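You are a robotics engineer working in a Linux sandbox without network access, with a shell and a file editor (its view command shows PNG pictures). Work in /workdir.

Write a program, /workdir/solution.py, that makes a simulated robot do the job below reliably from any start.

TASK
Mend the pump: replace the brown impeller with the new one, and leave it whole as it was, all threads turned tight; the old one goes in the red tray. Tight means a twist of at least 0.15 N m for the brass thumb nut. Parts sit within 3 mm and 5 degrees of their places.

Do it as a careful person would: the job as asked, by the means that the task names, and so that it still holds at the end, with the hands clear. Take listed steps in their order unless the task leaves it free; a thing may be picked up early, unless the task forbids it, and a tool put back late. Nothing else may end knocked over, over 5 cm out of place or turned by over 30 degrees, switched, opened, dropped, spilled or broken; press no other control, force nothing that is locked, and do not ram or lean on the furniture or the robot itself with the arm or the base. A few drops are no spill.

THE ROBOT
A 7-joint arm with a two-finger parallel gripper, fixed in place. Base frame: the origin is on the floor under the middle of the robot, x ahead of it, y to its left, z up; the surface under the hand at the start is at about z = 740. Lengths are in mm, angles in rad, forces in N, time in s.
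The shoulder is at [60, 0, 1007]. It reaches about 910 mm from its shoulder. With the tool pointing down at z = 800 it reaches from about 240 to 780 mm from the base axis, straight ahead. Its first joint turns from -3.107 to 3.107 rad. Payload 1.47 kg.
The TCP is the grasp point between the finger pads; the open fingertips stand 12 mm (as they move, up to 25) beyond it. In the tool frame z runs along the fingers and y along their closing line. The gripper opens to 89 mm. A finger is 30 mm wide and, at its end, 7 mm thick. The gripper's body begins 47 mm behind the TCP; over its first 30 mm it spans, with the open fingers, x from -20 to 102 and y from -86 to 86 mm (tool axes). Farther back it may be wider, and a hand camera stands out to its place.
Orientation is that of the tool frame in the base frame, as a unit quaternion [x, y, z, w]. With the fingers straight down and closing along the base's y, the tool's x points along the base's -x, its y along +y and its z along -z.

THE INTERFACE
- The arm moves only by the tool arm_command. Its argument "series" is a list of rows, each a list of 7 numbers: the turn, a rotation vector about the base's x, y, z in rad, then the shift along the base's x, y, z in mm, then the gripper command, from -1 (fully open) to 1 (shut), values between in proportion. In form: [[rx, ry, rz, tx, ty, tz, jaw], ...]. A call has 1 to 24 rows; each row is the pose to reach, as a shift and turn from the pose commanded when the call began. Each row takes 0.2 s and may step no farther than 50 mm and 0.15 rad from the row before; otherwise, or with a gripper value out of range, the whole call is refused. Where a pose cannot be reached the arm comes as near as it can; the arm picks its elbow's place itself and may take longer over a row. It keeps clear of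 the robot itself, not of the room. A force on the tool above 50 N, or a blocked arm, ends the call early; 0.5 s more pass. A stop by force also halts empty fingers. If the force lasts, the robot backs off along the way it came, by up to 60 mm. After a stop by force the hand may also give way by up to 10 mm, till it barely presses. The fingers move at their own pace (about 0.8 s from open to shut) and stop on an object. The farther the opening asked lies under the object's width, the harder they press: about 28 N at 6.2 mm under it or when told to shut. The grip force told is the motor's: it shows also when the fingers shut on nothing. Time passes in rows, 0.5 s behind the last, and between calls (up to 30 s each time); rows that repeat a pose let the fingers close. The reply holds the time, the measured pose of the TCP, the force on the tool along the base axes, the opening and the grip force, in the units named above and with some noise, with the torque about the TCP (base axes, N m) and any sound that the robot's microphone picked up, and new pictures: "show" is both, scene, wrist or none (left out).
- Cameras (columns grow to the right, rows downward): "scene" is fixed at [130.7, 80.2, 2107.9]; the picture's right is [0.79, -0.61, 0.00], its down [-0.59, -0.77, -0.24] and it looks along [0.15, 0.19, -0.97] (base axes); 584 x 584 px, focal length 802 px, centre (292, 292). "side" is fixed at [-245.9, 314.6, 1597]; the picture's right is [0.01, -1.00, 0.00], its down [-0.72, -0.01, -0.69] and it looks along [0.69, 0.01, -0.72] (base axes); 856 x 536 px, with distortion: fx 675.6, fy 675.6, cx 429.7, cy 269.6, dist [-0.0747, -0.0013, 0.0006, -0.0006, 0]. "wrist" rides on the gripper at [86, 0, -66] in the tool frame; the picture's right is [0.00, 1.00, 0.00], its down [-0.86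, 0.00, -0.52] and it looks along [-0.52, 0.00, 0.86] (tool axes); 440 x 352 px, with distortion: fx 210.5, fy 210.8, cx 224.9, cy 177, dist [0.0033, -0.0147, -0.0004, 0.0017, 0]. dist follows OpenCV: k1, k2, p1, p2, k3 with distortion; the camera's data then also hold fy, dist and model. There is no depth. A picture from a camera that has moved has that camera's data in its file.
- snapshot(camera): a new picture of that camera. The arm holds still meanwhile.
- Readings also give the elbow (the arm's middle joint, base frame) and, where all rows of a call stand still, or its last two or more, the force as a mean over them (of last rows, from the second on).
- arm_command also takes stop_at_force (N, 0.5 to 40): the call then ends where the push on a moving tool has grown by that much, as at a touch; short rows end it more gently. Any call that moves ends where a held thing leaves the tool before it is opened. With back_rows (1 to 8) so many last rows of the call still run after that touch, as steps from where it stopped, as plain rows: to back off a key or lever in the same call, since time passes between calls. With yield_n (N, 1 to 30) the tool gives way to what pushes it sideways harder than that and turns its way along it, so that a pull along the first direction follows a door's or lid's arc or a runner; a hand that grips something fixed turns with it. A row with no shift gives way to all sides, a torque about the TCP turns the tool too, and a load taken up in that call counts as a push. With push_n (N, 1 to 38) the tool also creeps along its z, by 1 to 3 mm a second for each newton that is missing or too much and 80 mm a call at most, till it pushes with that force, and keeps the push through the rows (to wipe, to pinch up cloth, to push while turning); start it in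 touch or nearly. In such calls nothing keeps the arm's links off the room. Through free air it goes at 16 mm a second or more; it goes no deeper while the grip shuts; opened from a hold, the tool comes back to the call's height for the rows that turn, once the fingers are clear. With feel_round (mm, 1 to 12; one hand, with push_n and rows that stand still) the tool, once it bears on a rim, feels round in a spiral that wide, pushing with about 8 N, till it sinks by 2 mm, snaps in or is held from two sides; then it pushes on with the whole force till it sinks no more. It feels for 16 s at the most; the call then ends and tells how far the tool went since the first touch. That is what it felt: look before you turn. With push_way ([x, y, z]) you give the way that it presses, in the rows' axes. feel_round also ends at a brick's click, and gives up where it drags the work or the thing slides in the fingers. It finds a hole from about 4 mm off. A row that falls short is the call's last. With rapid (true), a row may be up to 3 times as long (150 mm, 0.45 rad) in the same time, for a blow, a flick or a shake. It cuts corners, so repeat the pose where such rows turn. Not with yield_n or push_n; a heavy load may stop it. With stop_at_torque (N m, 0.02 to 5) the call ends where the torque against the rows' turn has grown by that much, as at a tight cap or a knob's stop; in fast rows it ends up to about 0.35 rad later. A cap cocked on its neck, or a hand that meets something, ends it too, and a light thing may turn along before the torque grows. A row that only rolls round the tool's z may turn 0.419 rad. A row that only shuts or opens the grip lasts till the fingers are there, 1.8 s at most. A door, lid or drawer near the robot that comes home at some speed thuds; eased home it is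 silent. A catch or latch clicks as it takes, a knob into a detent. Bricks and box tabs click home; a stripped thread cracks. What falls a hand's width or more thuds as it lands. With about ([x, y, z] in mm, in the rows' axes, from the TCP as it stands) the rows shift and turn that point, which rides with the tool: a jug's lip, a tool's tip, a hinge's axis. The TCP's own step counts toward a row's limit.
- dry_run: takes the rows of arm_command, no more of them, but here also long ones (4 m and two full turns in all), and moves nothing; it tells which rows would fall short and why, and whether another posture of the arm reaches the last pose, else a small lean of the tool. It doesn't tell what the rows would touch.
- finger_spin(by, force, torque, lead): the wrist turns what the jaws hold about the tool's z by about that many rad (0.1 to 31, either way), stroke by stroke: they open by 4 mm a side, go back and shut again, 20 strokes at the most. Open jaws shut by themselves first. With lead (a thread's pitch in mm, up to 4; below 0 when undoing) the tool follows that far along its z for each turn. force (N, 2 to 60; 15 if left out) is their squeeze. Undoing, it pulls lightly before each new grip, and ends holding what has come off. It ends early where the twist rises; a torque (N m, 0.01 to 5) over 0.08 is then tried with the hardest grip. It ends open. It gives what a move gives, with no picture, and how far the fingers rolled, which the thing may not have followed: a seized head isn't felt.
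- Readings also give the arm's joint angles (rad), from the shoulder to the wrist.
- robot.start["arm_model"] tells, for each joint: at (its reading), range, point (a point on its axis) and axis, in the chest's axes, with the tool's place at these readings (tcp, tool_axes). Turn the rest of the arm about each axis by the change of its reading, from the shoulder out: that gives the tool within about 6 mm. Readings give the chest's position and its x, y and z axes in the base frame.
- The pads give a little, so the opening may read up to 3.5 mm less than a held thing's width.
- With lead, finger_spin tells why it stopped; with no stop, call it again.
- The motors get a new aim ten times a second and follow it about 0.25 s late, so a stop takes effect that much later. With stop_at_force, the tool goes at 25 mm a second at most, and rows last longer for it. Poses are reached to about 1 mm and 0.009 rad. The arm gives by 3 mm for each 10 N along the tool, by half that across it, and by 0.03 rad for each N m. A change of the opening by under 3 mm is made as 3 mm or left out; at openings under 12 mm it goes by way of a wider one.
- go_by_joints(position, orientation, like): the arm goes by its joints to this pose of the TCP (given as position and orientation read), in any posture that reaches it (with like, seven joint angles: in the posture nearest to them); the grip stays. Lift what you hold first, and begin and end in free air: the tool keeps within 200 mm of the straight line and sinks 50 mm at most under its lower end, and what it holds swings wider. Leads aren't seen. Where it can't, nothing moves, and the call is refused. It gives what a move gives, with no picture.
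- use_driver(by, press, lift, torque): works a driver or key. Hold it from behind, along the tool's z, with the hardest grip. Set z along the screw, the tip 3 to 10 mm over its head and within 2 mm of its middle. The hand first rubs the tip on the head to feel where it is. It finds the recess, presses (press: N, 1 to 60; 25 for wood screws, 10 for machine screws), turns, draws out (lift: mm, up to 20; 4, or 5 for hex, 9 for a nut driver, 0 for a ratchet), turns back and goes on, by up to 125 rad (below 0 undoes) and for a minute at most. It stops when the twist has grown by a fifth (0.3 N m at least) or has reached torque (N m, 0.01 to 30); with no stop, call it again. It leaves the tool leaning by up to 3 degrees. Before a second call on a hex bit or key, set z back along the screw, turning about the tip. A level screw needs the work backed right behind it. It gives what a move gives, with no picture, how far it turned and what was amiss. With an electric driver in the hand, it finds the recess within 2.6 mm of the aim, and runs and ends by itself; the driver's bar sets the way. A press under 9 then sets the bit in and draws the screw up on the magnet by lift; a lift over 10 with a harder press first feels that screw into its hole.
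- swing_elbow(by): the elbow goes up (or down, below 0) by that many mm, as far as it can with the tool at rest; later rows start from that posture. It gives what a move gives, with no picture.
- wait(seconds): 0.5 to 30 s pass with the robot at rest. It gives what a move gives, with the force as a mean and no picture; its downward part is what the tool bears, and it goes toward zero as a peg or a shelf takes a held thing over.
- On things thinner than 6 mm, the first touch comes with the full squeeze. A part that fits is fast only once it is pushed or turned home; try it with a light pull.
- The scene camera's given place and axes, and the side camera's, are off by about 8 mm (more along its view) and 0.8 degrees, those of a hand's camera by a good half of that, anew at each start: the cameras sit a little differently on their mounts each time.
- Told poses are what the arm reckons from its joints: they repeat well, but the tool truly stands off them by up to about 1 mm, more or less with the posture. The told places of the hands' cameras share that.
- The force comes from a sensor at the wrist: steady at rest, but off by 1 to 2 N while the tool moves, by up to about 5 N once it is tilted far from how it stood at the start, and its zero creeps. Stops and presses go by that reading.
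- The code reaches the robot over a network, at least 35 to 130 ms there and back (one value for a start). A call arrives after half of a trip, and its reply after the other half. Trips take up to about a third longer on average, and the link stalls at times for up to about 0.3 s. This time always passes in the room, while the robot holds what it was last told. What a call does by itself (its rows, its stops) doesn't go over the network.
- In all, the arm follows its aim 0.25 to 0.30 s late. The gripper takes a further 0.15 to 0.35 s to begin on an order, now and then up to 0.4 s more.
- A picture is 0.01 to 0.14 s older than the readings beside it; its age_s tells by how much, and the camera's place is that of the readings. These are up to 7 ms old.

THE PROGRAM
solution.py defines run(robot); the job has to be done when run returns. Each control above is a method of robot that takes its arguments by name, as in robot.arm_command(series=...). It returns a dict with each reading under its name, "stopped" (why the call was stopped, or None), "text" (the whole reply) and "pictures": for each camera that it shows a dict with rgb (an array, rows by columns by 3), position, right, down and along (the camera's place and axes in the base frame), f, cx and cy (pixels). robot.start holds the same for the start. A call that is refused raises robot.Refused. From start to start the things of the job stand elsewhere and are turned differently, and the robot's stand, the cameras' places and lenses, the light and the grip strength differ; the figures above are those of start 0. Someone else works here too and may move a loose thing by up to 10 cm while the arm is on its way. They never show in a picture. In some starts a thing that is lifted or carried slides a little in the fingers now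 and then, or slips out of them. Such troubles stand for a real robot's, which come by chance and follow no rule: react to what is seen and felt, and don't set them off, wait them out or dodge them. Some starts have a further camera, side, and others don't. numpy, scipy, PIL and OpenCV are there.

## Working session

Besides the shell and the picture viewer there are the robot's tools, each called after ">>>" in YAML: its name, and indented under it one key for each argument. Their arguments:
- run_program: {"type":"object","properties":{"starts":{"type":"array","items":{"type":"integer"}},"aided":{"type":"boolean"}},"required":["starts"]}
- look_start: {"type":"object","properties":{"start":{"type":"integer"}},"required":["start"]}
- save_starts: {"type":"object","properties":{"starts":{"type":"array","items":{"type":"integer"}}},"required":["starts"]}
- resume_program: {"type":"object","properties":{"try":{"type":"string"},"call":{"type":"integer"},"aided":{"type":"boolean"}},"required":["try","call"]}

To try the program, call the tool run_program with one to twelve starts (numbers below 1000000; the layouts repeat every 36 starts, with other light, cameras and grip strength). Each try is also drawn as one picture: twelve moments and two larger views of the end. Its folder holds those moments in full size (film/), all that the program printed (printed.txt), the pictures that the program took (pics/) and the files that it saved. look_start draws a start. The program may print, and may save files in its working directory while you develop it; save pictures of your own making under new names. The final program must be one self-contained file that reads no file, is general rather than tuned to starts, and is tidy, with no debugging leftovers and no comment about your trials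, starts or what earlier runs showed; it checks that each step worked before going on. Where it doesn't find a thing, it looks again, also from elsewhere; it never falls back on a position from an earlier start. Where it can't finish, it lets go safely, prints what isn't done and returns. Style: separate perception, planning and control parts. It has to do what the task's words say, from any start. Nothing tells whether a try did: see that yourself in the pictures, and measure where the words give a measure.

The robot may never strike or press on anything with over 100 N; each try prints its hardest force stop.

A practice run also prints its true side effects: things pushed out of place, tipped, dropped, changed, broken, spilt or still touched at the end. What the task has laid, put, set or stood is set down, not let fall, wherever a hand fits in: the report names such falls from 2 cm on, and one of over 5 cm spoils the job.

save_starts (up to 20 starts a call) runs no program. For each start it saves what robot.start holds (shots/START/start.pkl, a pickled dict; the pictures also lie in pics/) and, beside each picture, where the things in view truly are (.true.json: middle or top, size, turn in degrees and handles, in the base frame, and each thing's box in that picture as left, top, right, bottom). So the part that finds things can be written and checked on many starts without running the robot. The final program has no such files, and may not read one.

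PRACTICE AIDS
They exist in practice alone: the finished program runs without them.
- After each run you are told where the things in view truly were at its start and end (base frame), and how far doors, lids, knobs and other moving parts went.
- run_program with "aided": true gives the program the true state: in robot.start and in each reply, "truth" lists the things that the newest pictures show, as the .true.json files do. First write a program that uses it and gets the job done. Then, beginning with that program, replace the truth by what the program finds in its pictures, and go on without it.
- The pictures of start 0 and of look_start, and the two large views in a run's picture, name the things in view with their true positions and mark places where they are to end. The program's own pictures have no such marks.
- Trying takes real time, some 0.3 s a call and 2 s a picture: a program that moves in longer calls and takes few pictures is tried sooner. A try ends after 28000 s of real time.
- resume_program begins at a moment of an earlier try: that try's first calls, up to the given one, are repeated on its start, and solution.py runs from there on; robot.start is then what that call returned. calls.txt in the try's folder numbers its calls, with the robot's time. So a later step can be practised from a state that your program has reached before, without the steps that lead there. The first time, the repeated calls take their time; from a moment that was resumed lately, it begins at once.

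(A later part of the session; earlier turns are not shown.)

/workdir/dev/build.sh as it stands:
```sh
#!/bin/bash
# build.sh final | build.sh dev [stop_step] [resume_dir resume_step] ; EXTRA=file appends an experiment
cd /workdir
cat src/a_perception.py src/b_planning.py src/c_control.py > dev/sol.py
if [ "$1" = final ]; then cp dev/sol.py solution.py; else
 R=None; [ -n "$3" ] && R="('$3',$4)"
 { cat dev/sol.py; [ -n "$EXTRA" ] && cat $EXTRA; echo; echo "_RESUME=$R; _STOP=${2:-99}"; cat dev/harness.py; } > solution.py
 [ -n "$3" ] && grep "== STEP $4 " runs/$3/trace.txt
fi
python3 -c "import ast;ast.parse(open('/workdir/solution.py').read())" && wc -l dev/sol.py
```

```bash
cd /workdir && sed -n 345,356p src/a_perception.py; cat src/b_planning.py
```

```text
        col = np.clip(np.rint(pixels[..., 0]), 0, layer.shape[1] - 1).astype(int)
        row = np.clip(np.rint(pixels[..., 1]), 0, layer.shape[0] - 1).astype(int)
        return layer[(row, col) + more] * self.inside(pixels, 0)

    def tint(self, colour, points):
        """How well the picture matches a colour at these points (0 to 1)."""
        return self.read(self.colours[colour], self.project(points)) / 255

    def shows(self, points, others):
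        """Which points are in the picture and not behind the fingers or the other things."""
        seen = self.inside(self.project(points))
        for frame, solids in [*others, *self.hand]:


# ======================================================================================
# Planning
# ======================================================================================

WORKTOP = 743.0
WRIST, EYE = np.array([0.0, 0.0, -247.0]), np.array([86.0, 0.0, -66.0])
ROLL_LIMIT = 2.6
LEANS, LEAN_LIMITS = (0, -0.26, 0.26, -0.52, 0.52), (-0.52, 1.02)


def bearing(frame):
    """The compass direction from the shoulder to a pose."""
    return np.arctan2(frame[1, 3] - SHOULDER[1], frame[0, 3] - SHOULDER[0])


def twist(tool):
    """The tool's roll, counted from the direction in which the arm reaches."""
    return wrap(yaw_of(tool) - bearing(tool))


def tool_pose(point, roll, lean=0.0):
    """The tool pointing down, or leaning so that its camera rises."""
    return pose(*point, roll) @ pitch(-lean) @ np.diag([1.0, -1.0, -1.0, 1.0])


def tool_over(frame, height, roll):
    return tool_pose(frame[:3, 3] + (0, 0, height), roll)


def spare_reach(tool):
    """How much farther out the arm could hold the tool in this attitude."""
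    x, y, z = apply(np.linalg.inv(tool), SHOULDER) - WRIST
    return 76 + np.sqrt(max(649 ** 2 - z ** 2, 0)) - np.hypot(x, y)


def drawn_in(tool, spare=8.0):
    """The pose itself, or the nearest one on the way to the shoulder that is in reach."""
    inward = -np.array([np.cos(bearing(tool)), np.sin(bearing(tool))])
    for _ in range(6):
        tool = pose(*(inward * np.clip(spare - spare_reach(tool), 0, 80))) @ tool
    return tool


def backed(tool, rise):
    """The pose that much higher, back along the fingers unless they lean very far."""
    return tool @ pose(z=rise / tool[2, 2]) if tool[2, 2] < -0.8 else raised(tool, rise)


def lifted(tool, height):
    """The pose in reach above this one that is at least at the given height."""
    return drawn_in(backed(tool, max(0.0, height - tool[2, 3])))


def leaned(tool, spare=16.0):
    """The pose with its fingers leaning outward by as much as it takes to reach it."""
    out, axis = tool.copy(), np.array([np.sin(bearing(tool)), -np.cos(bearing(tool)), 0])
    for angle in np.arange(0, 0.6, 0.02):
        out[:3, :3] = Rotation.from_rotvec(angle * axis).as_matrix() @ tool[:3, :3]
        if spare_reach(out) >= spare:
            break
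    return out


def holding(in_hand, frame, roll, period=0.0):
    """The tool's pose that holds a part at `frame`, turned to suit this roll.

    With a period, the part is only turned by whole periods.
    """
    back = np.linalg.inv(in_hand)
    turn = wrap(roll - yaw_of(frame @ back))
    return frame @ pose(yaw=turn - wrap(turn, period) if period else turn) @ back


def glide(start, end, step):
    """Poses from start to end, one a row. The roll keeps away from the wrist's stop."""
    swing = twist(end) - twist(start) + wrap(bearing(end) - bearing(start))
    rest = Rotation.from_matrix((pose(yaw=-swing) @ end)[:3, :3] @ start[:3, :3].T).as_rotvec()
    shift = end[:3, 3] - start[:3, 3]
    rows = np.ceil(max(np.linalg.norm(shift) / step, (abs(swing) + np.linalg.norm(rest)) / 0.14, 1))
    path = []
    for t in np.arange(1, rows + 1) / rows:
        frame = pose(*(start[:3, 3] + t * shift), t * swing)
        frame[:3, :3] = frame[:3, :3] @ Rotation.from_rotvec(t * rest).as_matrix() @ start[:3, :3]
        path.append(frame)
    return path


def route(start, corners, end, step):
    """Poses from start to end by way of the corners, keeping within reach."""
    def joined(stops, step):
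        return [tool for a, b in zip([start] + stops, stops) for tool in glide(a, b, step)]

    path = joined([*corners, end], step)
    return joined([drawn_in(tool, 0) for tool in path[:-1]] + [end], step + 1)


def tips(tool, gap, end=-1):
    """The lower end of each fingertip, or with `end` at 1 the upper end."""
    corner = np.clip(100 * end * tool[2, 0], -15, 15)
    return apply(tool, [(corner, side * (gap / 2 + 4), fingertip(gap)) for side in (-1, 1)])


def clearance(tool, gap, obstacles, cargo=()):
    """How near the hand comes to the obstacle points on its way down; below 0 it hits them.

    The hand and its `cargo` are boxes, each told by its back, front, half width and tip.
    """
    x, y, z = apply(np.linalg.inv(tool), obstacles).T
    hand = [(-15, 15, gap / 2 + 8, fingertip(gap)), (-18, 18, gap / 2 + 19, fingertip(gap) - 18),
            (-18, 18, gap / 2 + 48, -18), (-24, 24, 58, -44), (-32, 32, 58, -75),
            (0, 104, 22, -46), (-60, 0, 22, -68), (-45, 45, 45, -125)]
    return min(np.max([back - x, x - front, np.abs(y) - half, z - tip], 0).min()
               for back, front, half, tip in (*hand, *cargo))


def arch(start, end, part, floor, obstacles):
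    """Poses from above start to above end that carry a part no higher than need be."""
    x, y, z = outline(part.in_hand, part.shape.solids).T
    cargo = [(x.min(), x.max(), np.abs(y).max(), z.max())]
    heights = np.arange(floor, obstacles[:, 2].max() + 35, 10)[::-1] + max(z.max(), fingertip(0))

    def needed(tool):
        return next((high for high, low in zip(heights, heights[1:])
                     if clearance(lifted(tool, low), part.width, obstacles, cargo) < 18),
                    heights[-1])

    ends = [backed(tool, min(0, heights[-1] - tool[2, 3])) for tool in (start, end)]
    level = ends[:1] + glide(*ends, 10)
    need = maximum_filter1d([start[2, 3], *map(needed, level), end[2, 3]], 3)[1:-1]
    need = np.minimum(np.maximum.accumulate(need), np.maximum.accumulate(need[::-1])[::-1])
    return [lifted(tool, height) for tool, height in zip(level, need)]


def choose_hold(frame, holds, roll, obstacles):
    """A pose of the tool over `frame` and its opening, from a list of (height, opening).

    The first hold that leaves the hand room wins, at the roll nearest to the given one.
    """
    if spare_reach(tool_over(frame, holds[0][0] + 50, 0)) < 8:
        options = [(leaned(tool_over(frame, height + 3, bearing(frame))), gap)
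                   for height, gap in holds]
    else:
        options = [(tool_over(frame, height, roll + 0.2 * k), gap)
                   for height, gap in holds for k in sorted(range(-15, 16), key=abs)]
    return max((option for option in options if abs(twist(option[0])) < ROLL_LIMIT),
               key=lambda option: min(clearance(*option, obstacles), 12))


def upright_lean(in_hand):
    """The lean of the tool that comes nearest to standing its part up, and the tilt then left."""
    lean = 0.25 + wrap(np.arctan2(in_hand[0, 2], -in_hand[2, 2]) - 0.25)
    return np.clip(lean, *LEAN_LIMITS), abs(lean - np.clip(lean, *LEAN_LIMITS))


def fallen_holds(part, wary):
    """All the ways to grip a part as it lies: the tool's pose, its opening and their cost.

    The cheapest is a full hold across the part's axis from which one swing stands it up, or,
    if the hand is `wary` of something unseen nearby, a straight one.
    """
    body, solids = part.shape.body(part.frame)
    waist = apply(body, (0, 0, part.waist))
    heights = outline(body, solids)[:, 2] - waist[2]
    rolls = np.arctan2(body[1, 2], body[0, 2]) + np.arange(32) * np.pi / 16
    for lean, roll, rise in itertools.product(LEANS, rolls, (0, 3, 6, 10)):
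        depth = min(8, (-heights.min() - 15 * abs(np.sin(lean)) - 1.5) / np.cos(lean)) - rise
        tool = tool_pose(waist, roll, lean) @ pose(z=depth - fingertip(part.width))
        if heights.max() + depth > 4.5 and abs(twist(tool)) < ROLL_LIMIT:
            in_hand = np.linalg.inv(tool) @ body
            cost = 3 * abs(lean) if wary else upright_lean(in_hand)[1] + abs(lean) / 4
            cost += 3 * abs(in_hand[1, 2]) + rise / 8 + max(0, -1 - depth) / 3
            for shift in (0,) if lean else (0, -5, 5, -10, 10):
                yield tool @ pose(shift), part.open_gap, cost + abs(shift) / 25
                yield tool @ pose(shift), part.open_gap - 5, cost + abs(shift) / 25 + 0.3


def choose_righting_hold(part, obstacles, wary):
    """The tool's pose and its opening that best weigh room against cost for a fallen part."""
    def worth(tool, gap, cost):
        room = min(clearance(tool, gap, obstacles), spare_reach(backed(tool, 50)) - 9)
        return 9 * min(room - 1, 0) + np.interp(room, (1, 4, 20), (-1.5, 0, 0.15)) - cost

    return max(fallen_holds(part, wary), key=lambda hold: worth(*hold))[:2]


def choose_stroke(part, obstacles):
    """The poses from and to which the shut fingers, on top of a part, slide it into the open."""
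    points = outline(*part.shape.body(part.frame))
    top = points[points[:, 2] > points[:, 2].max() - 1].mean(0)
    walls = cKDTree(obstacles[obstacles[:, 2] > part.frame[2, 3] + 4, :2])

    def openness(shift):
        room = walls.query(part.frame[:2, 3] + np.outer(np.linspace(0, 1, 9), shift[:2]))[0]
        return min(room.min() - room[0], -1.5), room.sum()

    shift, strokes = max(arc(0, 0, 0, 35, 48)[:, :3], key=openness), []
    for lean, roll in itertools.product(LEANS, bearing(part.frame) + 0.1 * np.arange(-25, 26)):
        start = tool_pose(top, roll, lean)
        start = pose(*(top - tips(start, 0).mean(0))) @ start
        ends = start, pose(*shift) @ start
        room = min(spare_reach(backed(start, 50)), *(clearance(end, 0, obstacles) for end in ends))
        strokes.append((min(room, 3) - 6 * abs(lean), ends))
    return max(strokes, key=lambda stroke: stroke[0])[1]


def leaning_margin(ground, spot, roll, lean, obstacles):
    """How much room the hand has to lean over a spot: ample at 1, too little under 0.25."""
    tool = tool_pose(spot + (0, 0, 30), roll, lean)
    wrist = apply(tool, WRIST)
    overhang = np.linspace(0, max(lean / LEAN_LIMITS[0], 0) - max(lean / LEAN_LIMITS[1], 0), 6)
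    beneath = apply(pose(*spot, roll), np.outer(overhang, (120, 0, 0)))
    margin = min(spare_reach(tool) / 60, (np.linalg.norm((wrist - SHOULDER)[:2]) - 280) / 60,
                 (1.75 - abs(bearing(pose(*wrist)))) / 0.3, ground.room_at(beneath).min() / 30)
    if margin < 0.25:
        return margin
    return min(margin, np.linalg.norm(obstacles - wrist, axis=1).min() / 150,
               clearance(tool, 70, obstacles) / 40)


def choose_righting_place(ground, part, near, obstacles):
    """The tool's pose that sets a part down as upright as it can, or None.

    The nearest spot wins where the hand has room for this swing and for the next one.
    """
    lean, left = upright_lean(part.in_hand)
    leans = (lean, LEAN_LIMITS[0] if left > 0.3 else 0.0)
    best, best_margin = None, 0.25
    for spot, inland in ground.spots(35, near, 5):
        free = min(1.0, inland / 160, np.linalg.norm(obstacles - spot, axis=1).min() / 90)
        for roll in bearing(pose(*spot)) + np.array([0.7, -0.7, 1.1, -1.1, 1.5, -1.5, 0.3, -0.3]):
            if free > best_margin:
                margin = min(leaning_margin(ground, spot, roll, way, obstacles) for way in leans)
                if margin > best_margin:
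                    best, best_margin = tool_pose(spot, roll, lean), min(margin, free)
    if best is None:
        return None
    points = [tips(best, part.width), outline(best @ part.in_hand, part.shape.solids)]
    return raised(best, best[2, 3] - np.vstack(points)[:, 2].min())


def choose_parking(ground, part, near, roll, obstacles):
    """A pose for a part on bare ground, or None. The tool has the pose's yaw plus `roll`.

    The nearest spot with ample room for the part and the hand wins, else the roomiest.
    """
    edge, walls = outline(pose(), part.shape.solids), cKDTree(obstacles[:, :2])
    best, best_margin = None, 0.4
    for spot, inland in ground.spots(part.shape.solids[0, 3] + 6, near, 2):
        for turn in (0, 0.4, -0.4, 0.8, -0.8, 1.4, -1.4):
            frame = pose(*spot, yaw_of(near) + turn)
            tool, rim = tool_over(frame, part.grip_height, roll + turn), apply(frame, edge)
            margin = min(1.0, spare_reach(tool) / 45, inland / 100,
                         ground.room_at(rim).min() / (6 + part.shape.radius / 5))
            if margin > best_margin and abs(twist(tool)) < ROLL_LIMIT:
                margin = min(margin, walls.query(rim[:, :2])[0].min() / 25,
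                             clearance(tool, part.open_gap, obstacles) / 16)
                if margin > best_margin:
                    best, best_margin = frame, margin
    return best


def probing_offsets(rings):
    """Level offsets at which to feel for a hole: the middle, then ring after ring."""
    return np.vstack([(0, 0)] + [arc(0, 0, 0, 0.9 * k, 5 * k)[::-1, :2]
                                 for k in range(1, rings + 1)])


def close_poses(frame, height, others):
    """Two places from which the hand camera sees a thing close up, from different sides."""
    obstacles, top = np.vstack([outline(*other) for other in others]), raised(frame, height)
    chosen, face = [], apply(top, arc(0, 0, 0, 8, 5)[:, :3])
    for rise, side, turn in itertools.product((35, 70, 120, 180), (0, 40, -40, 75, -75),
                                              (0.7, -0.7, 1.3, -1.3, 0, 1.9, -1.9, 2.4, -2.4)):
        tool = drawn_in(tool_over(top, rise, bearing(frame) + turn) @ pose(y=side), 10)
        if (all(abs(wrap(twist(tool) - twist(other))) > 1.1 for other in chosen)
                and abs(twist(tool)) < ROLL_LIMIT and clearance(tool, 70, obstacles) > 10
                and not any(hidden(face, apply(tool, EYE), *other).any()
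                            for other in (*others, (tool, finger_solids(70))))):
            chosen.append(tool)
    return chosen[:2]


def hunting_poses(frame, height):
    """Places from which the hand camera looks down on a spot from three sides."""
    return [drawn_in(tool_pose((*frame[:2, 3], height), bearing(frame) + turn) @ pose(x=-back), 12)
            for turn, back in ((1.2, 15), (0, 110), (-1.2, 15))]


def survey_poses(around, height):
    """Places from which the hand camera looks over the worktop on both sides of a pose."""
    ahead = bearing(around)
    frame = pose(*around[:2, 3], height, ahead)
    return [drawn_in(tool_pose(apply(frame, (out, side, 0)), ahead + turn), 15)
            for out, side, turn in ((-80, 260, -0.9), (-70, 140, -1.3), (-30, 20, -0.3),
                                    (-80, -130, 0.9), (-50, -230, 1.5), (-100, -310, 0.6),
                                    (-160, -410, 0.3))]
```

```bash
cd /workdir && sed -n 1,470p src/c_control.py
```

```text
# ======================================================================================
# Control: the arm
# ======================================================================================

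class Mishap(Exception):
    """A step did not go as planned; it may be tried again."""


class Arm:
    """Moves the tool. `aim` is the commanded pose and `tool` the measured one.

    `load` is the width of what the fingers hold, and `sounds` collects what was heard.
    """

    def __init__(self, robot):
        self.robot, self.load, self.sounds = robot, None, ""
        self._read(robot.start)
        self.aim, self.opening = self.tool, self.gap

    def _read(self, reply):
        self.tool = pose(*reply["position"])
        self.tool[:3, :3] = Rotation.from_quat(reply["orientation"]).as_matrix()
        self.gap, self.stopped, self.text = reply["finger_gap"], reply["stopped"], reply["text"]
        self.short = "out of reach" in self.text
        self.sounds += " ".join(re.findall(r"heard: (.*)", self.text))

    def _call(self, control, **arguments):
        try:
            self._read(control(**arguments))
        except self.robot.Refused as refusal:
            raise Mishap(f"the robot refused a move ({refusal})") from None

    def _check_load(self):
        if self.load is not None and self.gap < self.load - 4:
            self.load = None
            raise Mishap("the part slipped out of the fingers")

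    def _send(self, path, **options):
        jaw = float(np.clip(1 - self.opening / 44.5, -1, 1))
        series = [[*Rotation.from_matrix(frame[:3, :3] @ self.aim[:3, :3].T).as_rotvec().tolist(),
                   *(frame[:3, 3] - self.aim[:3, 3]).tolist(), jaw] for frame in path]
        self._call(self.robot.arm_command, series=series, **options)
        if self.stopped and "row's line" in self.stopped:
            way = path[-1][:3, 3] - self.aim[:3, 3]
            share = (self.tool[:3, 3] - self.aim[:3, 3]) @ way / max(way @ way, 1e-9)
            self.aim = pose(*(share * way)) @ self.aim
        else:
            self.aim = self.tool if self.stopped or self.short or "push_n" in options else path[-1]
        self._check_load()

    def follow(self, path, **options):
        """Goes through the poses, one a row, as far as it reaches. False if it met something."""
        for k in range(0, len(path), 24):
            self._send(path[k:k + 24], **options)
            if self.stopped or self.short:
                break
        return not self.stopped

    def move(self, target, step=30.0, corners=(), **options):
        """Goes to a pose through free air, by way of the corners."""
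        for slack in (3, 3, 4, 8):
            if not self.follow(route(self.aim, corners, target, step), **options):
                raise Mishap("the hand met something on its way")
            turn = Rotation.from_matrix(target[:3, :3] @ self.tool[:3, :3].T).magnitude()
            if np.linalg.norm(target[:3, 3] - self.tool[:3, 3]) < slack and turn < 0.012 * slack:
                return
            misses = [np.linalg.norm((corner - self.tool)[:3, 3]) for corner in (*corners, target)]
            self.aim, corners = self.tool, corners[np.argmin(misses) + 1:]
        raise Mishap("the arm fell short of a pose")

    def rise(self, height, step=10.0, **options):
        """Goes straight up, or down if negative. Tells whether it went all the way."""
        return self.follow(glide(self.aim, raised(self.aim, height), step), **options)

    def touch(self, depth, force=3.0, step=1.0):
        """Creeps down by at most `depth`. Tells whether it met something."""
        return not self.rise(-depth, step, stop_at_force=force)

    def push(self, force, rows=12, **options):
        self._send([self.aim] * rows, push_n=force, **options)

    def open(self, gap):
        self.load = None
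        if abs(gap - self.opening) > 1:
            self.opening = gap
            self._send([self.aim])

    def grip(self, width, anyhow=False):
        """Closes on a part of this width, or `anyhow` on a narrower place of it."""
        least = 12 if anyhow else width
        self.open(least - 12)
        if not least - 3.5 < self.gap < width + (3 if anyhow else 1.5):
            raise Mishap(f"the fingers closed to {self.gap:.1f} mm, not on the part")
        self.load = least

    def screw(self, turns, pitch, **options):
        """Turns the gripped nut, clockwise if positive. Returns the turns made.

        The fingers end open, unless the nut has come off its thread.
        """
        self._call(self.robot.finger_spin, by=float(np.clip(2 * np.pi * turns, -31, 31)),
                   lead=float(np.sign(turns) * pitch), force=30, **options)
        self.aim = self.tool
        if "come off" not in self.text:
            self.load, self.opening = None, self.gap
        return float(re.search(r"fingers rolled: (\S+)", self.text).group(1)) / (2 * np.pi)

    def straighten(self, target):
        """Goes to a pose by the joints, with the elbow upright; failing that, in a line."""
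        try:
            self._call(self.robot.go_by_joints, position=target[:3, 3].tolist(),
                       orientation=Rotation.from_matrix(target[:3, :3]).as_quat().tolist(),
                       like=[float(bearing(target)), 0.2, 0, 1.7, 0, 1.2, float(-twist(target))])
        except Mishap:
            self.move(target)
        self.aim = self.tool if self.stopped else target
        self._check_load()

    def picture(self, camera):
        return self.robot.snapshot(camera=camera)["pictures"][camera]


# ======================================================================================
# Control: what is where
# ======================================================================================

class Thing:
    """Something on the worktop. `frame` is its pose, None until it is found.

    `rests` are its shapes in all the ways that it can lie, and `shape` is the present one.
    It is `astray` while it may lie in any of them. `blanks` are the places where it seemed
    to be from afar, but not from close up. It is `overdue` once no other place is left.
    """

    def __init__(self, name, rests):
        self.name, self.rests, self.shape = name, rests, rests[0]
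        self.frame, self.state, self.astray = None, "loose", False
        self.blanks, self.overdue = [], False

    @property
    def tipped(self):
        return self.shape is not self.rests[0]

    def place(self, seen):
        self.frame, self.shape = seen.frame, seen.shape if self.astray else self.shape


class Part(Thing):
    """A part of the pump: "fitted" at its `seat`, "held" in the hand or "loose".

    Upright, it is gripped across its `neck`, with the TCP `grip_height` above its foot;
    tipped, across its widest part. On its way onto the pump it can first touch `entry`
    above its seat. A fitted part that is not yet home stands `proud` above its seat.
    """

    def __init__(self, name, rests, seat, neck, grip_height, entry, state="fitted"):
        super().__init__(name, rests)
        self.seat, self.neck, self.grip_height = np.array(seat, float), neck, grip_height
        self.entry, self.state, self.in_hand, self.proud = entry, state, None, 0.0

    @property
    def width(self):
        return 2 * self.shape.solids[0, 3] if self.tipped else self.neck

    @property
    def open_gap(self):
        return self.width + 13

    @property
    def waist(self):
        """Where along its axis the pads bear."""
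        upright = self.grip_height - fingertip(self.neck) + 8
        return self.shape.solids[0, 5:].mean() if self.tipped else upright

    def holds(self):
        """Heights of the TCP and openings for picking the part up, the best first."""
        highest = self.shape.height + fingertip(self.width) - 9
        return [(self.grip_height, self.open_gap), (self.grip_height, self.width + 8),
                (max(self.grip_height, highest), self.width + 8)]


class Bench:
    """Keeps track of the things with the hand camera."""

    def __init__(self, arm):
        self.arm, self.mount, self.ground, self.views = arm, pose(), None, []
        self.bumps = np.zeros((0, 3))
        top = RIM_Z + COVER_THICK
        self.pump, self.tray = Thing("pump", [PUMP]), Thing("red tray", [RED_TRAY])
        self.strainer = Part("strainer", STRAINER_RESTS, (0, 0, top), 52, 32, 19)
        self.nuts = [Part("thumb nut", NUT_RESTS, (x, 0, top), 23, 29, STUD_TOP - top)
                     for x in (STUD_X, -STUD_X)]
        self.cover = Part("cover", [COVER], (0, 0, RIM_Z), 34, 33, STUD_TOP - RIM_Z)
        self.old = Part("brown impeller", OLD_RESTS, (0, 0, 104.5), 16, 39.5, 19)
        self.new = Part("new impeller", NEW_RESTS, (0, 0, 104.5), 16, 39.5, 19, "loose")
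        self.parts = [self.strainer, *self.nuts, self.cover, self.old, self.new]

    # ---- What is known

    def shape_of(self, thing):
        shape = thing.shape
        for part in self.parts if thing is self.pump else ():
            if part.state == "fitted":
                shape = shape.carrying(part.shape, part.seat + (0, 0, part.proud))
        return shape

    def seat_of(self, part):
        return self.pump.frame @ pose(*part.seat)

    def standing(self, but=None):
        return [thing for thing in (self.pump, self.tray, *self.parts)
                if thing.state == "loose" and thing.frame is not None and thing is not but]

    def held(self):
        return next((part for part in self.parts if part.state == "held"), None)

    def others(self, but=None):
        return [self.shape_of(thing).body(thing.frame) for thing in self.standing(but)]

    def obstacles(self, but=None):
        return np.vstack([self.bumps] + [outline(*other) for other in self.others(but)])

    def on_worktop(self, frame):
        return pose(*frame[:2, 3], self.pump.frame[2, 3] - 3, yaw_of(frame))

    def on_table(self, points):
        return self.ground.inland[self.ground.cells(points)] > 0

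    def haunts(self, thing, around, radius):
        """In which shapes and where to search for a thing."""
        def on_base(points):
            return (np.abs(apply(np.linalg.inv(self.pump.frame), points)[:, :2]) < BASE).all(1)

        def beside_base(points):
            return self.on_table(points) & ~on_base(points)

        if not thing.astray:
            return [(self.shape_of(thing), around, radius, None)]
        return [(shape, *zone) for shape in thing.rests for zone in (
            (self.on_worktop(around), radius, beside_base),
            (raised(self.pump.frame, BASE_TOP), 110, on_base),
            (raised(self.pump.frame, RIM_Z + COVER_THICK), STUD_X + 15, None))]

    def lose(self, part):
        """Notes that a part has come to rest somehow, somewhere under the hand."""
        part.state, part.astray, part.shape = "loose", True, part.rests[0]
        part.frame = self.on_worktop(self.arm.tool @ part.in_hand)
        if apart(part.frame, self.pump.frame) < 120:
            part.frame = raised(part.frame, self.shape_of(self.pump).height)

    def shun(self, tool, gap):
        """Notes the places of the fingertips as ones where something may be in the way."""
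        self.bumps = np.vstack([self.bumps, tips(tool, gap)])

    def possible(self, thing, sightings):
        """The sightings that are not in the worktop, at a blank or where another part stands.

        The pump is nearly alike from both ends, and is taken to keep its heading.
        """
        if thing is self.pump:
            sightings = [seen for seen in sightings if seen.frame[:3, 0] @ thing.frame[:3, 0] > 0.6]
        places = thing.blanks + [other.frame for other in self.standing(thing)
                                 if other in self.parts and thing in self.parts]
        places += [self.seat_of(twin) for twin in self.parts
                   if twin.state == "fitted" and twin.rests is thing.rests]
        return [seen for seen in best_first(sightings)
                if seen.score > SEEN and seen.frame[2, 3] > self.pump.frame[2, 3] - 15
                and all(apart(seen.frame, place) > 15 for place in places)]

    # ---- Getting about

    def square_roll(self):
        """The roll at which the fingers close along the pump's ears."""
        pump = self.pump.frame
        return bearing(pump) + wrap(yaw_of(pump) + np.pi / 2 - bearing(pump), np.pi)

    def travel_height(self):
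        part = self.held()
        hang = 25 if part is None else outline(part.in_hand, part.shape.solids)[:, 2].max()
        return max(outline(*other)[:, 2].max() for other in self.others()) + hang + 22

    def travel(self, target):
        """Goes over everything to a pose, and feels its way on the last leg down.

        A part is carried slowly and low, so that it does not fall far if it slips.
        """
        arm, part, height = self.arm, self.held(), self.travel_height()
        if part is None:
            arm.move(lifted(target, height), 45, 2 * [lifted(arm.aim, height)])
        else:
            floor = self.pump.frame[2, 3] + 30
            *corners, end = arch(arm.aim, target, part, floor, self.obstacles())
            arm.move(end, 12, corners, stop_at_force=12)
        if target[2, 3] < arm.aim[2, 3] - 1:
            arm.move(target, 6, stop_at_force=12)

    def settle(self):
        """Rises clear of everything and brings the elbow upright."""
        arm, height = self.arm, self.travel_height()
        top = lifted(arm.aim, height + 40)
        clear = backed(arm.aim, min(20, top[2, 3] - arm.aim[2, 3]))
        arm.follow(route(arm.aim, 2 * [clear], top, 20))
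        if arm.tool[2, 3] < height - 5:
            arm.move(top, 20)
        arm.straighten(drawn_in(tool_pose(top[:3, 3], self.square_roll()), 20))

    # ---- Looking

    def look(self):
        arm, part = self.arm, self.held()
        hand = [(arm.tool, finger_solids(arm.gap))]
        hand += [] if part is None else [(arm.tool @ part.in_hand, part.shape.solids)]
        return View(arm.picture("wrist"), self.mount, hand)

    def overhead(self, frame, roll, back=60.0):
        """Looks at a pose from the travel height, with the camera nearly straight above it."""
        tool = tool_pose((*frame[:2, 3], self.travel_height()), roll) @ pose(x=-back)
        self.travel(drawn_in(tool, 12))
        return self.look()

    def spot(self, thing, view):
        """The best sighting of a thing in one view, at or near its last place."""
        shape, others = self.shape_of(thing), self.others(thing)
        found = [fit([view], shape, thing.frame, sliding(shape), others, reaches)
                 for reaches in (NEAR_REACHES, FAR_REACHES)]
        if max(seen.score for seen in found) < SURE:
            found += search(view, shape, thing.frame, 140, self.on_table, others,
                            rise=0 if thing is self.pump else 4)
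        return next(iter(self.possible(thing, found)), None)

    def pick_out(self, thing, views, around, radius):
        """The best sighting of a thing in several views, within `radius` of a pose."""
        others = self.others(thing)
        found = [seen for haunt in self.haunts(thing, around, radius)
                 for seen in locate(views, *haunt, others, thing.astray)]
        return next(iter(self.possible(thing, found)), None)

    def refresh(self, view, but=None):
        """Follows the things that ought to show in this view and have been moved."""
        for thing in self.standing(but):
            if judge([view], self.shape_of(thing), thing.frame, self.others(thing)).shown > 0.3:
                seen = self.spot(thing, view)
                if seen and seen.score > SURE and apart(seen.frame, thing.frame) > 3:
                    thing.place(seen)

    def looks(self, tools):
        """Views from these poses of the tool."""
        views = []
        for tool in tools:
            self.travel(tool)
            views.append(self.look())
        return views

    def survey(self, wanted):
        """Looks over the whole worktop for these things and for bare ground."""
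        level = self.on_worktop(self.pump.frame)
        views = self.looks(survey_poses(level, self.travel_height() + 60))
        self.ground = self.ground or Ground(level)
        self.ground.add(views, self.others())
        views, self.views = self.views + views, []
        for thing in wanted:
            seen = self.pick_out(thing, views, level, SPAN)
            if seen is None:
                thing.blanks, thing.overdue = [], True
                raise Mishap(f"the {thing.name} is not to be seen")
            thing.place(seen)

    def sight(self, thing):
        """Finds a thing anew from above. Returns the view that shows it."""
        misses = 0
        for _ in range(7):
            view = self.overhead(thing.frame, self.square_roll() + (0, 0.7, -0.7)[misses % 3])
            self.refresh(view, thing)
            seen = self.spot(thing, view)
            if seen:
                moved = apart(seen.frame, thing.frame)
                thing.place(seen)
                if moved < 8:
                    return view
            else:
                misses += 1
                if misses == 3:
                    thing.astray = thing in self.parts
                    self.hunt(thing)
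        raise Mishap(f"the {thing.name} is not to be seen")

    def hunt(self, thing):
        """Looks for a thing from three sides of its last place, then all over the worktop."""
        views = self.looks(hunting_poses(thing.frame, self.travel_height()))
        seen = self.pick_out(thing, views, thing.frame, 200)
        if seen and seen.score > SURE:
            thing.place(seen)
        else:
            self.views = views
            self.survey([thing])

    def examine(self, part):
        """Finds a part that is astray, and tells from close up how it lies."""
        self.arm.open(70)
        self.hunt(part)
        views = [self.overhead(part.frame, self.square_roll())]
        self.refresh(views[0], part)
        others = self.others(part)
        views += self.looks(close_poses(part.frame, part.shape.height, others))
        found = tell_rest(views, part.rests, part.frame, others) if views[1:] else []
        seen = max(self.possible(part, found), key=lambda seen: max(seen.evidence, 0), default=None)
        if seen is None or seen.evidence <= 0 and not part.overdue:
            part.blanks.append(part.frame)
            raise Mishap(f"the {part.name} is not where it was")
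        part.blanks, part.overdue = [], False
        part.place(seen)

    def measure_pump(self):
        """Fits the pump closely from where the hand is, above all its rim. Returns the view."""
        view, pump = self.look(), self.pump
        seen = fit([view], self.shape_of(pump), pump.frame, (20, 20, 0.3, 0.003, 0.003, 0.2),
                   self.others(pump), pivot=raised(pump.frame, RIM_Z))
        if seen.score < SEEN or apart(seen.frame, pump.frame) > 8:
            raise Mishap("the pump is not where it was")
        middle = apply(seen.frame, (0, 0, RIM_Z))
        pump.frame = pose(*middle[:2], pump.frame[2, 3], yaw_of(seen.frame))
        return view

    def measure_held(self, part, view):
        """Fits how the part sits in the fingers, where it may have slid."""
        tool, view.hand = self.arm.tool, view.hand[:1]
        frame, pads = tool @ part.in_hand, tool @ pose(z=15)
        turn = part.shape.period / np.pi
        seen = fit([view], part.shape, frame, (0.5, 0.3, 0.2, 0, 0, turn / 50), (), (2, 1.5), pads)
        starts = [frame @ pose(z=-sunk, yaw=yaw) for sunk in (0, 3, 6)
                  for yaw in ((0, -0.14, 0.14, -0.28, 0.28) if part is self.cover else (0,))]
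        slid = best_first(fit([view], part.shape, start, (2, 0.3, 2, 0, 0, turn / 12), (),
                              (8, 6, 4, 3, 2, 1.5), pads) for start in starts)[0]
        if tilt_of(frame) > 0.05 or max(seen.edges, slid.edges) < SEEN:
            raise Mishap(f"the {part.name} sits askew in the fingers")
        seen = slid if slid.edges > seen.edges + 0.1 else seen
        part.in_hand = np.linalg.inv(tool) @ seen.frame

    def find_pump(self):
        """Finds the pump roughly: in the fixed cameras, else by sweeping the hand camera."""
        arm, shape = self.arm, self.shape_of(self.pump)
        scene = View(arm.picture("scene"))
        eye, along = scene.camera[:3, 3], scene.camera[:3, 2]
        middle = pose(*(eye + along * (WORKTOP - eye[2]) / along[2]))
        views = [scene] + [View(arm.picture(name)) for name in arm.robot.start["pictures"]
                           if name == "side"]
        for tool in [None] + survey_poses(middle, WORKTOP + 330):
            if tool is not None:
                arm.straighten(tool)
                views = [self.look(), View(arm.picture("scene"))]
            for view in views:
                found = search(view, shape, middle, 700, rise=15)
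                if found and found[0].score > SEEN:
                    frame = found[0].frame
                    self.pump.frame = pose(*frame[:2, 3], WORKTOP, yaw_of(frame))
                    return
        raise Mishap("the pump is not to be seen")

    def calibrate(self):
        """Measures the pump and the hand camera's mount from several sides and by a touch."""
        arm, pump, shape = self.arm, self.pump, self.shape_of(self.pump)
        ahead, self.mount, views, frames = bearing(pump.frame), pose(), [], []
        arm.open(89)
        arm.straighten(drawn_in(tool_over(pump.frame, 290, ahead + 1.2) @ pose(x=-40), 20))
        for turn, back, height in ((1.2, 40, 270), (1.9, 0, 215), (0.7, 55, 210), (-0.6, 0, 230),
                                   (-1.9, 45, 215), (-1.0, 10, 205), (0, 20, 210)):
            self.travel(drawn_in(tool_over(pump.frame, height, ahead + turn) @ pose(x=-back), 12))
            view = self.look()
```

```bash
cd /workdir && sed -n 471,912p src/c_control.py
```

```text
            found = search(view, shape, pump.frame, 30 if views else 160, rise=10, keep=3)
            found += [fit([view], shape, pump.frame, sliding(shape, rise=10), (), FAR_REACHES)]
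            seen = best_first(found)[0]
            if seen.score > SURE:
                views.append(view)
                frames.append(seen.frame)
                pump.frame = seen.frame
        if len(views) < 4:
            raise Mishap("the pump is not where it was")
        height = np.median([frame[2, 3] for frame in frames])
        pump.frame = calibrate(views, shape, frames, height)[1].frame
        arm.open(0)
        top = drawn_in(tool_over(pump.frame, shape.height + fingertip(0) + 16, ahead), 6)
        self.travel(top)
        if not arm.touch(32, 2.5, 1.5):
            raise Mishap("the top of the pump was not felt")
        height = arm.tool[2, 3] - fingertip(0) - shape.height
        arm.move(top)
        mount, seen = calibrate(views, shape, frames, height)
        if seen.edges < SURE:
            raise Mishap("the views of the pump disagree")
        self.mount, pump.frame, self.views = mount, seen.frame, views


# ======================================================================================
# Control: the job
# ======================================================================================

PITCH = 1.0
THREAD = 6.0
TIGHT = 0.25
TRIES = 16


class Repair:
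    """The steps of the job. Each one can be called again after a mishap."""

    def __init__(self, robot):
        self.arm = Arm(robot)
        self.bench = Bench(self.arm)
        self.dragged = np.zeros(3)

    def steps(self):
        bench = self.bench
        return [("find the pump", self.find_pump),
                ("find the new impeller and the red tray", bench.survey, [bench.new, bench.tray]),
                ("take off the strainer", self.take_off, bench.strainer),
                ("take off the first nut", self.take_off, bench.nuts[0]),
                ("take off the second nut", self.take_off, bench.nuts[1]),
                ("take off the cover", self.take_off, bench.cover),
                ("put the brown impeller in the red tray", self.scrap, bench.old),
                ("press on the new impeller", self.press_on, bench.new),
                ("put on the cover", self.put_on, bench.cover),
                ("screw on the second nut", self.screw_on, bench.nuts[1]),
                ("screw on the first nut", self.screw_on, bench.nuts[0]),
                ("put the pump back in its place", self.push_back),
                ("press on the strainer", self.press_on, bench.strainer),
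                ("see that the brown impeller is in the red tray", self.scrap, bench.old)]

    def find_pump(self):
        self.bench.find_pump()
        self.bench.calibrate()

    # ---- Taking hold

    def grasp(self, part, frame, tool):
        """Comes down from just above a part whose pose is known and closes on it.

        Where that fails, the places of the fingertips are shunned until it succeeds.
        """
        arm, bench, top = self.arm, self.bench, frame[2, 3] + part.shape.height
        arm.move(backed(tool, top + fingertip(arm.gap) + 4 - tool[2, 3]), 6, stop_at_force=8)
        touched = not arm.follow(glide(arm.aim, tool, 3), stop_at_force=5)
        bench.shun(arm.tool, arm.gap)
        if touched:
            if top - tips(arm.tool, arm.gap, 1)[0, 2] < (4 if part.astray else 6.5):
                raise Mishap(f"the fingers met something on their way to the {part.name}")
            arm.rise(1)
        across = outline(*part.shape.body(np.linalg.inv(arm.tool) @ frame))[:, 1]
        arm.grip(np.ptp(across) if part.tipped else part.width, part.astray)
        bench.bumps = bench.bumps[:0]
        part.in_hand = np.linalg.inv(arm.tool) @ frame @ part.shape.rest
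        part.in_hand[1, 3] = 0

    def grasp_fitted(self, part):
        arm, bench = self.arm, self.bench
        arm.open(part.open_gap)
        bench.sight(bench.pump)
        hover = part.proud + part.shape.height + fingertip(part.open_gap) + 18
        bench.travel(drawn_in(tool_over(bench.seat_of(part), hover, bench.square_roll())))
        bench.measure_pump()
        frame = raised(bench.seat_of(part), part.proud)
        self.grasp(part, frame, tool_over(frame, part.grip_height, bench.square_roll()))

    def lift(self, part, tool):
        """Grips a loose part with the tool at this pose, and lifts it off the ground."""
        arm = self.arm
        self.grasp(part, part.frame, tool)
        part.state = "held"
        if not arm.follow(glide(arm.aim, backed(arm.aim, 15), 5), stop_at_force=10):
            arm.open(part.open_gap)
            raise Mishap(f"the {part.name} does not come up")

    def rake(self, part, obstacles):
        """Presses the shut fingers on a part that leaves them no room, and slides it out."""
        arm, bench = self.arm, self.bench
        start, end = choose_stroke(part, obstacles)
        arm.open(0)
        bench.travel(backed(start, 15))
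        if not arm.follow(glide(arm.aim, backed(start, -7), 1), stop_at_force=3):
            arm.follow(glide(arm.aim, raised(end, arm.aim[2, 3] - end[2, 3]), 2), push_n=5)
        bench.bumps = bench.bumps[:0]
        bench.settle()

    def stands_free(self, part):
        obstacles = self.bench.obstacles(part)
        hold = choose_hold(part.frame, part.holds(), self.bench.square_roll(), obstacles)
        return not part.tipped and tilt_of(part.frame) < 0.07 and clearance(*hold, obstacles) > 2

    def stand_up(self, part):
        """Turns a part that is astray, a swing at a time, until it stands upright and free."""
        arm, bench, part.astray = self.arm, self.bench, True
        for _ in range(7):
            bench.examine(part)
            if self.stands_free(part):
                part.frame, part.astray = pose(*part.frame[:3, 3], yaw_of(part.frame)), False
                return
            obstacles = bench.obstacles(part)
            tool, gap = choose_righting_hold(part, obstacles, len(bench.bumps) > 0)
            if clearance(tool, gap, obstacles) < 0.8:
                self.rake(part, obstacles)
            else:
                arm.open(gap)
                bench.shun(tool, gap)
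                bench.travel(backed(tool, part.shape.height + 15))
                self.lift(part, tool)
                self.park(part)
        raise Mishap(f"the {part.name} does not stand up")

    def take_aim(self, part, view):
        """Measures a part, seen in this view, from close above. Returns the pose to grip it."""
        bench, roll = self.bench, self.bench.square_roll()
        roll += wrap(yaw_of(part.frame) - yaw_of(bench.pump.frame), part.shape.period or np.pi)
        tool, gap = choose_hold(part.frame, part.holds(), roll, bench.obstacles(part))
        hold = np.linalg.inv(pose(*part.frame[:3, 3])) @ tool
        self.arm.open(gap)
        bench.travel(raised(tool, part.shape.height + fingertip(gap) + 20 - hold[2, 3]))
        close, others = bench.look(), bench.others(part)
        seen = fit([view, close], part.shape, part.frame, sliding(part.shape, rise=8), others,
                   (8, 5, 3, 2, 1.5))
        if judge([close], part.shape, seen.frame, others).score < SEEN:
            raise Mishap(f"the {part.name} is not where it was")
        part.frame = seen.frame
        return pose(*part.frame[:3, 3]) @ hold

    def pick_up(self, part):
        """Finds a loose part, stands it up if need be and lifts it."""
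        view = None if part.astray else self.bench.sight(part)
        if part.astray or not self.stands_free(part):
            self.stand_up(part)
            view = self.bench.sight(part)
        try:
            self.lift(part, self.take_aim(part, view))
        except Mishap:
            part.astray = True
            raise

    # ---- Letting go

    def set_down(self, part, tool):
        """Lowers the held part until it stands, near this pose of the tool, and lets go."""
        arm = self.arm
        self.bench.travel(raised(tool, 20))
        if not arm.touch(32, 2.5, 1.5):
            raise Mishap(f"nothing bears the {part.name} there")
        frame = arm.tool @ part.in_hand
        if part.astray:
            arm.rise(1)
        arm.open(part.open_gap)
        part.state, part.frame = "loose", pose(*frame[:3, 3], yaw_of(frame))
        if part.astray:
            self.bench.lose(part)
        arm.rise(part.shape.height + 12)
        if part.astray:
            self.bench.settle()

    def parking(self, part):
        """The tool's pose for putting a part down, or None.

        The red tray and a place for the cover are kept free.
        """
        bench = self.bench
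        pump, roll = bench.pump.frame, bench.square_roll()
        obstacles = np.vstack([bench.obstacles(),
                               apply(bench.tray.frame, oblong(40, 17, 0, 0, 8)[:, :3])])
        if part.astray:
            return choose_righting_place(bench.ground, part, self.arm.aim, obstacles)
        spot, here = None, pose(*self.arm.aim[:3, 3], yaw_of(pump))
        if bench.cover.state == "fitted":
            kept = choose_parking(bench.ground, bench.cover, pump, roll, obstacles)
            if kept is not None:
                spot = choose_parking(bench.ground, part, here, roll,
                                      np.vstack([obstacles, outline(kept, COVER.solids)]))
        if spot is None:
            spot = choose_parking(bench.ground, part, here, roll, obstacles)
        if spot is None:
            return None
        return holding(part.in_hand, spot, roll + yaw_of(spot) - yaw_of(pump))

    def park(self, part):
        bench, tool = self.bench, None
        for _ in range(4):
            last, tool = tool, self.parking(part)
            if tool is None:
                bench.survey([])
                raise Mishap(f"there is no room to put the {part.name} down")
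            if last is not None and apart(tool, last) < 25:
                break
            bench.refresh(*bench.looks([raised(tool, 45)]))
        try:
            self.set_down(part, tool)
        except Mishap:
            if self.arm.load is not None:
                bench.ground.forbid(tool, 25)
            raise

    def in_tray(self, part):
        bench = self.bench
        bench.sight(bench.tray)
        bench.sight(part)
        offset = apply(np.linalg.inv(bench.tray.frame), part.frame[:3, 3])
        return (np.abs(offset[:2]) < (42, 27)).all() and not part.astray

    def scrap(self, part):
        bench = self.bench
        if part.state == "loose" and not part.astray and self.in_tray(part):
            return
        self.free(part)
        bench.sight(bench.tray)
        tray = bench.tray.frame
        shortfall = max(0.0, 25 - spare_reach(tool_over(tray, 60, 0)))
        toward = apply(np.linalg.inv(tray), SHOULDER)[:2]
        offset = np.clip(toward / np.linalg.norm(toward) * shortfall, (-22, -9), (22, 9))
        tool, _ = choose_hold(tray @ pose(*offset, 4), [(part.in_hand[2, 3], part.open_gap)],
                              bench.square_roll(), bench.obstacles(bench.tray))
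        self.set_down(part, tool)
        if not self.in_tray(part):
            raise Mishap(f"the {part.name} is not in the red tray")

    # ---- Taking apart

    def take_off(self, part):
        self.free(part)
        self.park(part)

    def free(self, part):
        """Gets a part into the hand, off the pump or from where it lies."""
        arm, bench = self.arm, self.bench
        if part.state == "held" and part.astray:
            self.park(part)
        if part.state == "loose":
            self.pick_up(part)
        if part.state == "fitted":
            if part in bench.nuts:
                self.unscrew(part)
            else:
                self.grasp_fitted(part)
            if not arm.rise(part.entry - part.proud + 5, 1.5, stop_at_force=40):
                raise Mishap(f"the {part.name} does not come off")
            part.state = "held"
            if part in bench.nuts:
                bench.settle()

    def unscrew(self, nut):
        self.draw_near()
        self.grasp_fitted(nut)
        for _ in range(5):
            nut.proud -= PITCH * self.arm.screw(-5, PITCH)
            nut.proud = min(nut.proud, THREAD)
            if self.arm.load is not None:
                return
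            self.arm.grip(nut.width)
        raise Mishap("a thumb nut does not come off")

    def drag(self, shift):
        """Slides the pump over the worktop by the spigot of its cover."""
        arm, bench = self.arm, self.bench
        self.grasp_fitted(bench.cover)
        start = arm.tool[:3, 3]
        arm.follow(glide(arm.aim, pose(*shift) @ arm.aim, 1.5), stop_at_force=20)
        went = (arm.tool[:3, 3] - start) * (1, 1, 0)
        self.dragged, bench.pump.frame = self.dragged + went, pose(*went) @ bench.pump.frame
        arm.open(bench.cover.open_gap)
        arm.rise(25)

    def draw_near(self):
        """Brings the pump nearer if one of its nuts is out of reach."""
        bench = self.bench
        tools = [tool_over(bench.seat_of(nut), nut.grip_height + 20, 0) for nut in bench.nuts]
        shift = max((drawn_in(tool, 18)[:3, 3] - tool[:3, 3] for tool in tools), key=np.linalg.norm)
        if np.linalg.norm(shift) > 8:
            self.drag(shift)

    def push_back(self):
        if np.linalg.norm(self.dragged) > 3:
            self.drag(-self.dragged)

    # ---- Putting together

    def seating_pose(self, part, height):
        """The tool's pose that holds the part this high over its seat."""
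        return holding(part.in_hand, raised(self.bench.seat_of(part), height),
                       self.bench.square_roll(), part.shape.period)

    def above_seat(self, part):
        return (self.arm.tool @ part.in_hand)[2, 3] - self.bench.seat_of(part)[2, 3]

    def insert(self, part):
        """Picks a part up afresh, finds its way onto the pump and lowers it till it bears."""
        arm, bench = self.arm, self.bench
        if part.state == "held":
            self.park(part)
            part.astray = True
        if part in bench.nuts:
            self.draw_near()
        bench.sight(bench.pump)
        self.pick_up(part)
        bench.travel(self.seating_pose(part, part.entry + 10))
        bench.measure_held(part, bench.measure_pump())
        for offset in probing_offsets(2 if part is bench.cover else 1):
            arm.move(pose(*offset) @ self.seating_pose(part, part.entry + 2.5))
            arm.touch(part.entry + 5)
            if self.above_seat(part) < part.entry - 2.5:
                return
        arm.push(8, 5, feel_round=4)
        if self.above_seat(part) > part.entry - 2.5:
            raise Mishap(f"the {part.name} did not find its way")

    def leave(self, part, proud):
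        self.arm.open(part.open_gap)
        part.state, part.proud = "fitted", proud
        self.arm.rise(part.shape.height + 8, 5)

    def put_on(self, part):
        self.insert(part)
        if self.above_seat(part) > 1:
            self.arm.push(6, yield_n=2)
        if self.above_seat(part) > 2.5:
            raise Mishap(f"the {part.name} does not go down")
        self.leave(part, 0.0)

    def press_on(self, part):
        """Sets a push fit on its place, then presses it home with the shut fingers."""
        arm, bench = self.arm, self.bench
        if part.state != "fitted":
            arm.sounds = ""
            self.insert(part)
            arm.push(8, yield_n=2)
            if self.above_seat(part) > part.entry - 5:
                raise Mishap(f"the {part.name} does not go down")
            self.leave(part, max(0.0, self.above_seat(part)))
        else:
            bench.sight(bench.pump)
        top = tool_over(bench.seat_of(part), part.shape.height + fingertip(0), bench.square_roll())
        arm.open(0)
        arm.move(raised(top, part.proud + 10), 6, stop_at_force=8)
        if not arm.touch(part.proud + 14):
            raise Mishap(f"the {part.name} was not felt")
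        for force in (12, 25, 38):
            if "snap" not in arm.sounds:
                arm.push(force)
        if "snap" not in arm.sounds:
            arm.rise(-22, 1)
        part.proud = arm.tool[2, 3] - top[2, 3]
        bench.settle()
        if part.proud > 2.5:
            self.free(part)
            raise Mishap(f"the {part.name} does not go home")
        part.proud = 0.0

    def screw_on(self, nut):
        """Sets a nut on its stud and turns it down until it is tight."""
        arm, bench = self.arm, self.bench
        if nut.state != "fitted":
            self.insert(nut)
            if self.above_seat(nut) < THREAD / 2:
                raise Mishap("a thumb nut slides down its stud")
            self.leave(nut, THREAD)
        self.grasp_fitted(nut)
        left, tight = nut.proud, False
        for _ in range(6):
            if not tight and left > -2.5:
                left -= PITCH * arm.screw((left + 3) / PITCH, PITCH, torque=TIGHT)
                nut.proud, tight = max(left, 0.0), "torque asked" in arm.text
        arm.open(nut.open_gap)
        bench.settle()
        if not tight or left > 2:
            nut.proud = nut.proud if tight else THREAD / 2
            self.free(nut)
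            raise Mishap("a thumb nut does not run down its thread")
        nut.proud = 0.0

    # ---- Mishaps

    def recover(self):
        """Makes the hand safe after a mishap, so that the step can begin anew."""
        arm, bench = self.arm, self.bench
        part = bench.held()
        if part is not None and arm.load is None:
            bench.lose(part)
        if bench.held() is None and arm.gap > 5:
            arm.open(min(89, max(arm.opening, arm.gap + 8)))
        if bench.pump.frame is not None:
            bench.settle()

    def attempt(self, name, step, *arguments):
        for tries in range(TRIES):
            try:
                if tries:
                    self.recover()
                step(*arguments)
                return True
            except Mishap as mishap:
                print(f"While trying to {name}: {mishap}.")
        return False

    def finish(self):
        """Puts down what is still in the hand and draws the hand clear."""
        self.recover()
        if self.bench.held() is not None:
            self.park(self.bench.held())
            self.bench.settle()


def run(robot):
    repair = Repair(robot)
    steps = repair.steps()
    for k, step in enumerate(steps):
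        if not repair.attempt(*step):
            print("Not done:", "; ".join(name for name, *_ in steps[k:]))
            break
    repair.attempt("draw the hand clear", repair.finish)
```

```bash
cd /workdir && dev/build.sh final && awk 'length>100' solution.py | wc -l && grep -n -i -E "truth|open\(.*['\"]|pickle|debug|trial|TODO" solution.py | head; cp -r src src_047; cp solution.py dev/final_047.py; ls runs | tail -3
```

```text
1862 dev/sol.py
0
046_start155
046_start156
046_start157
```

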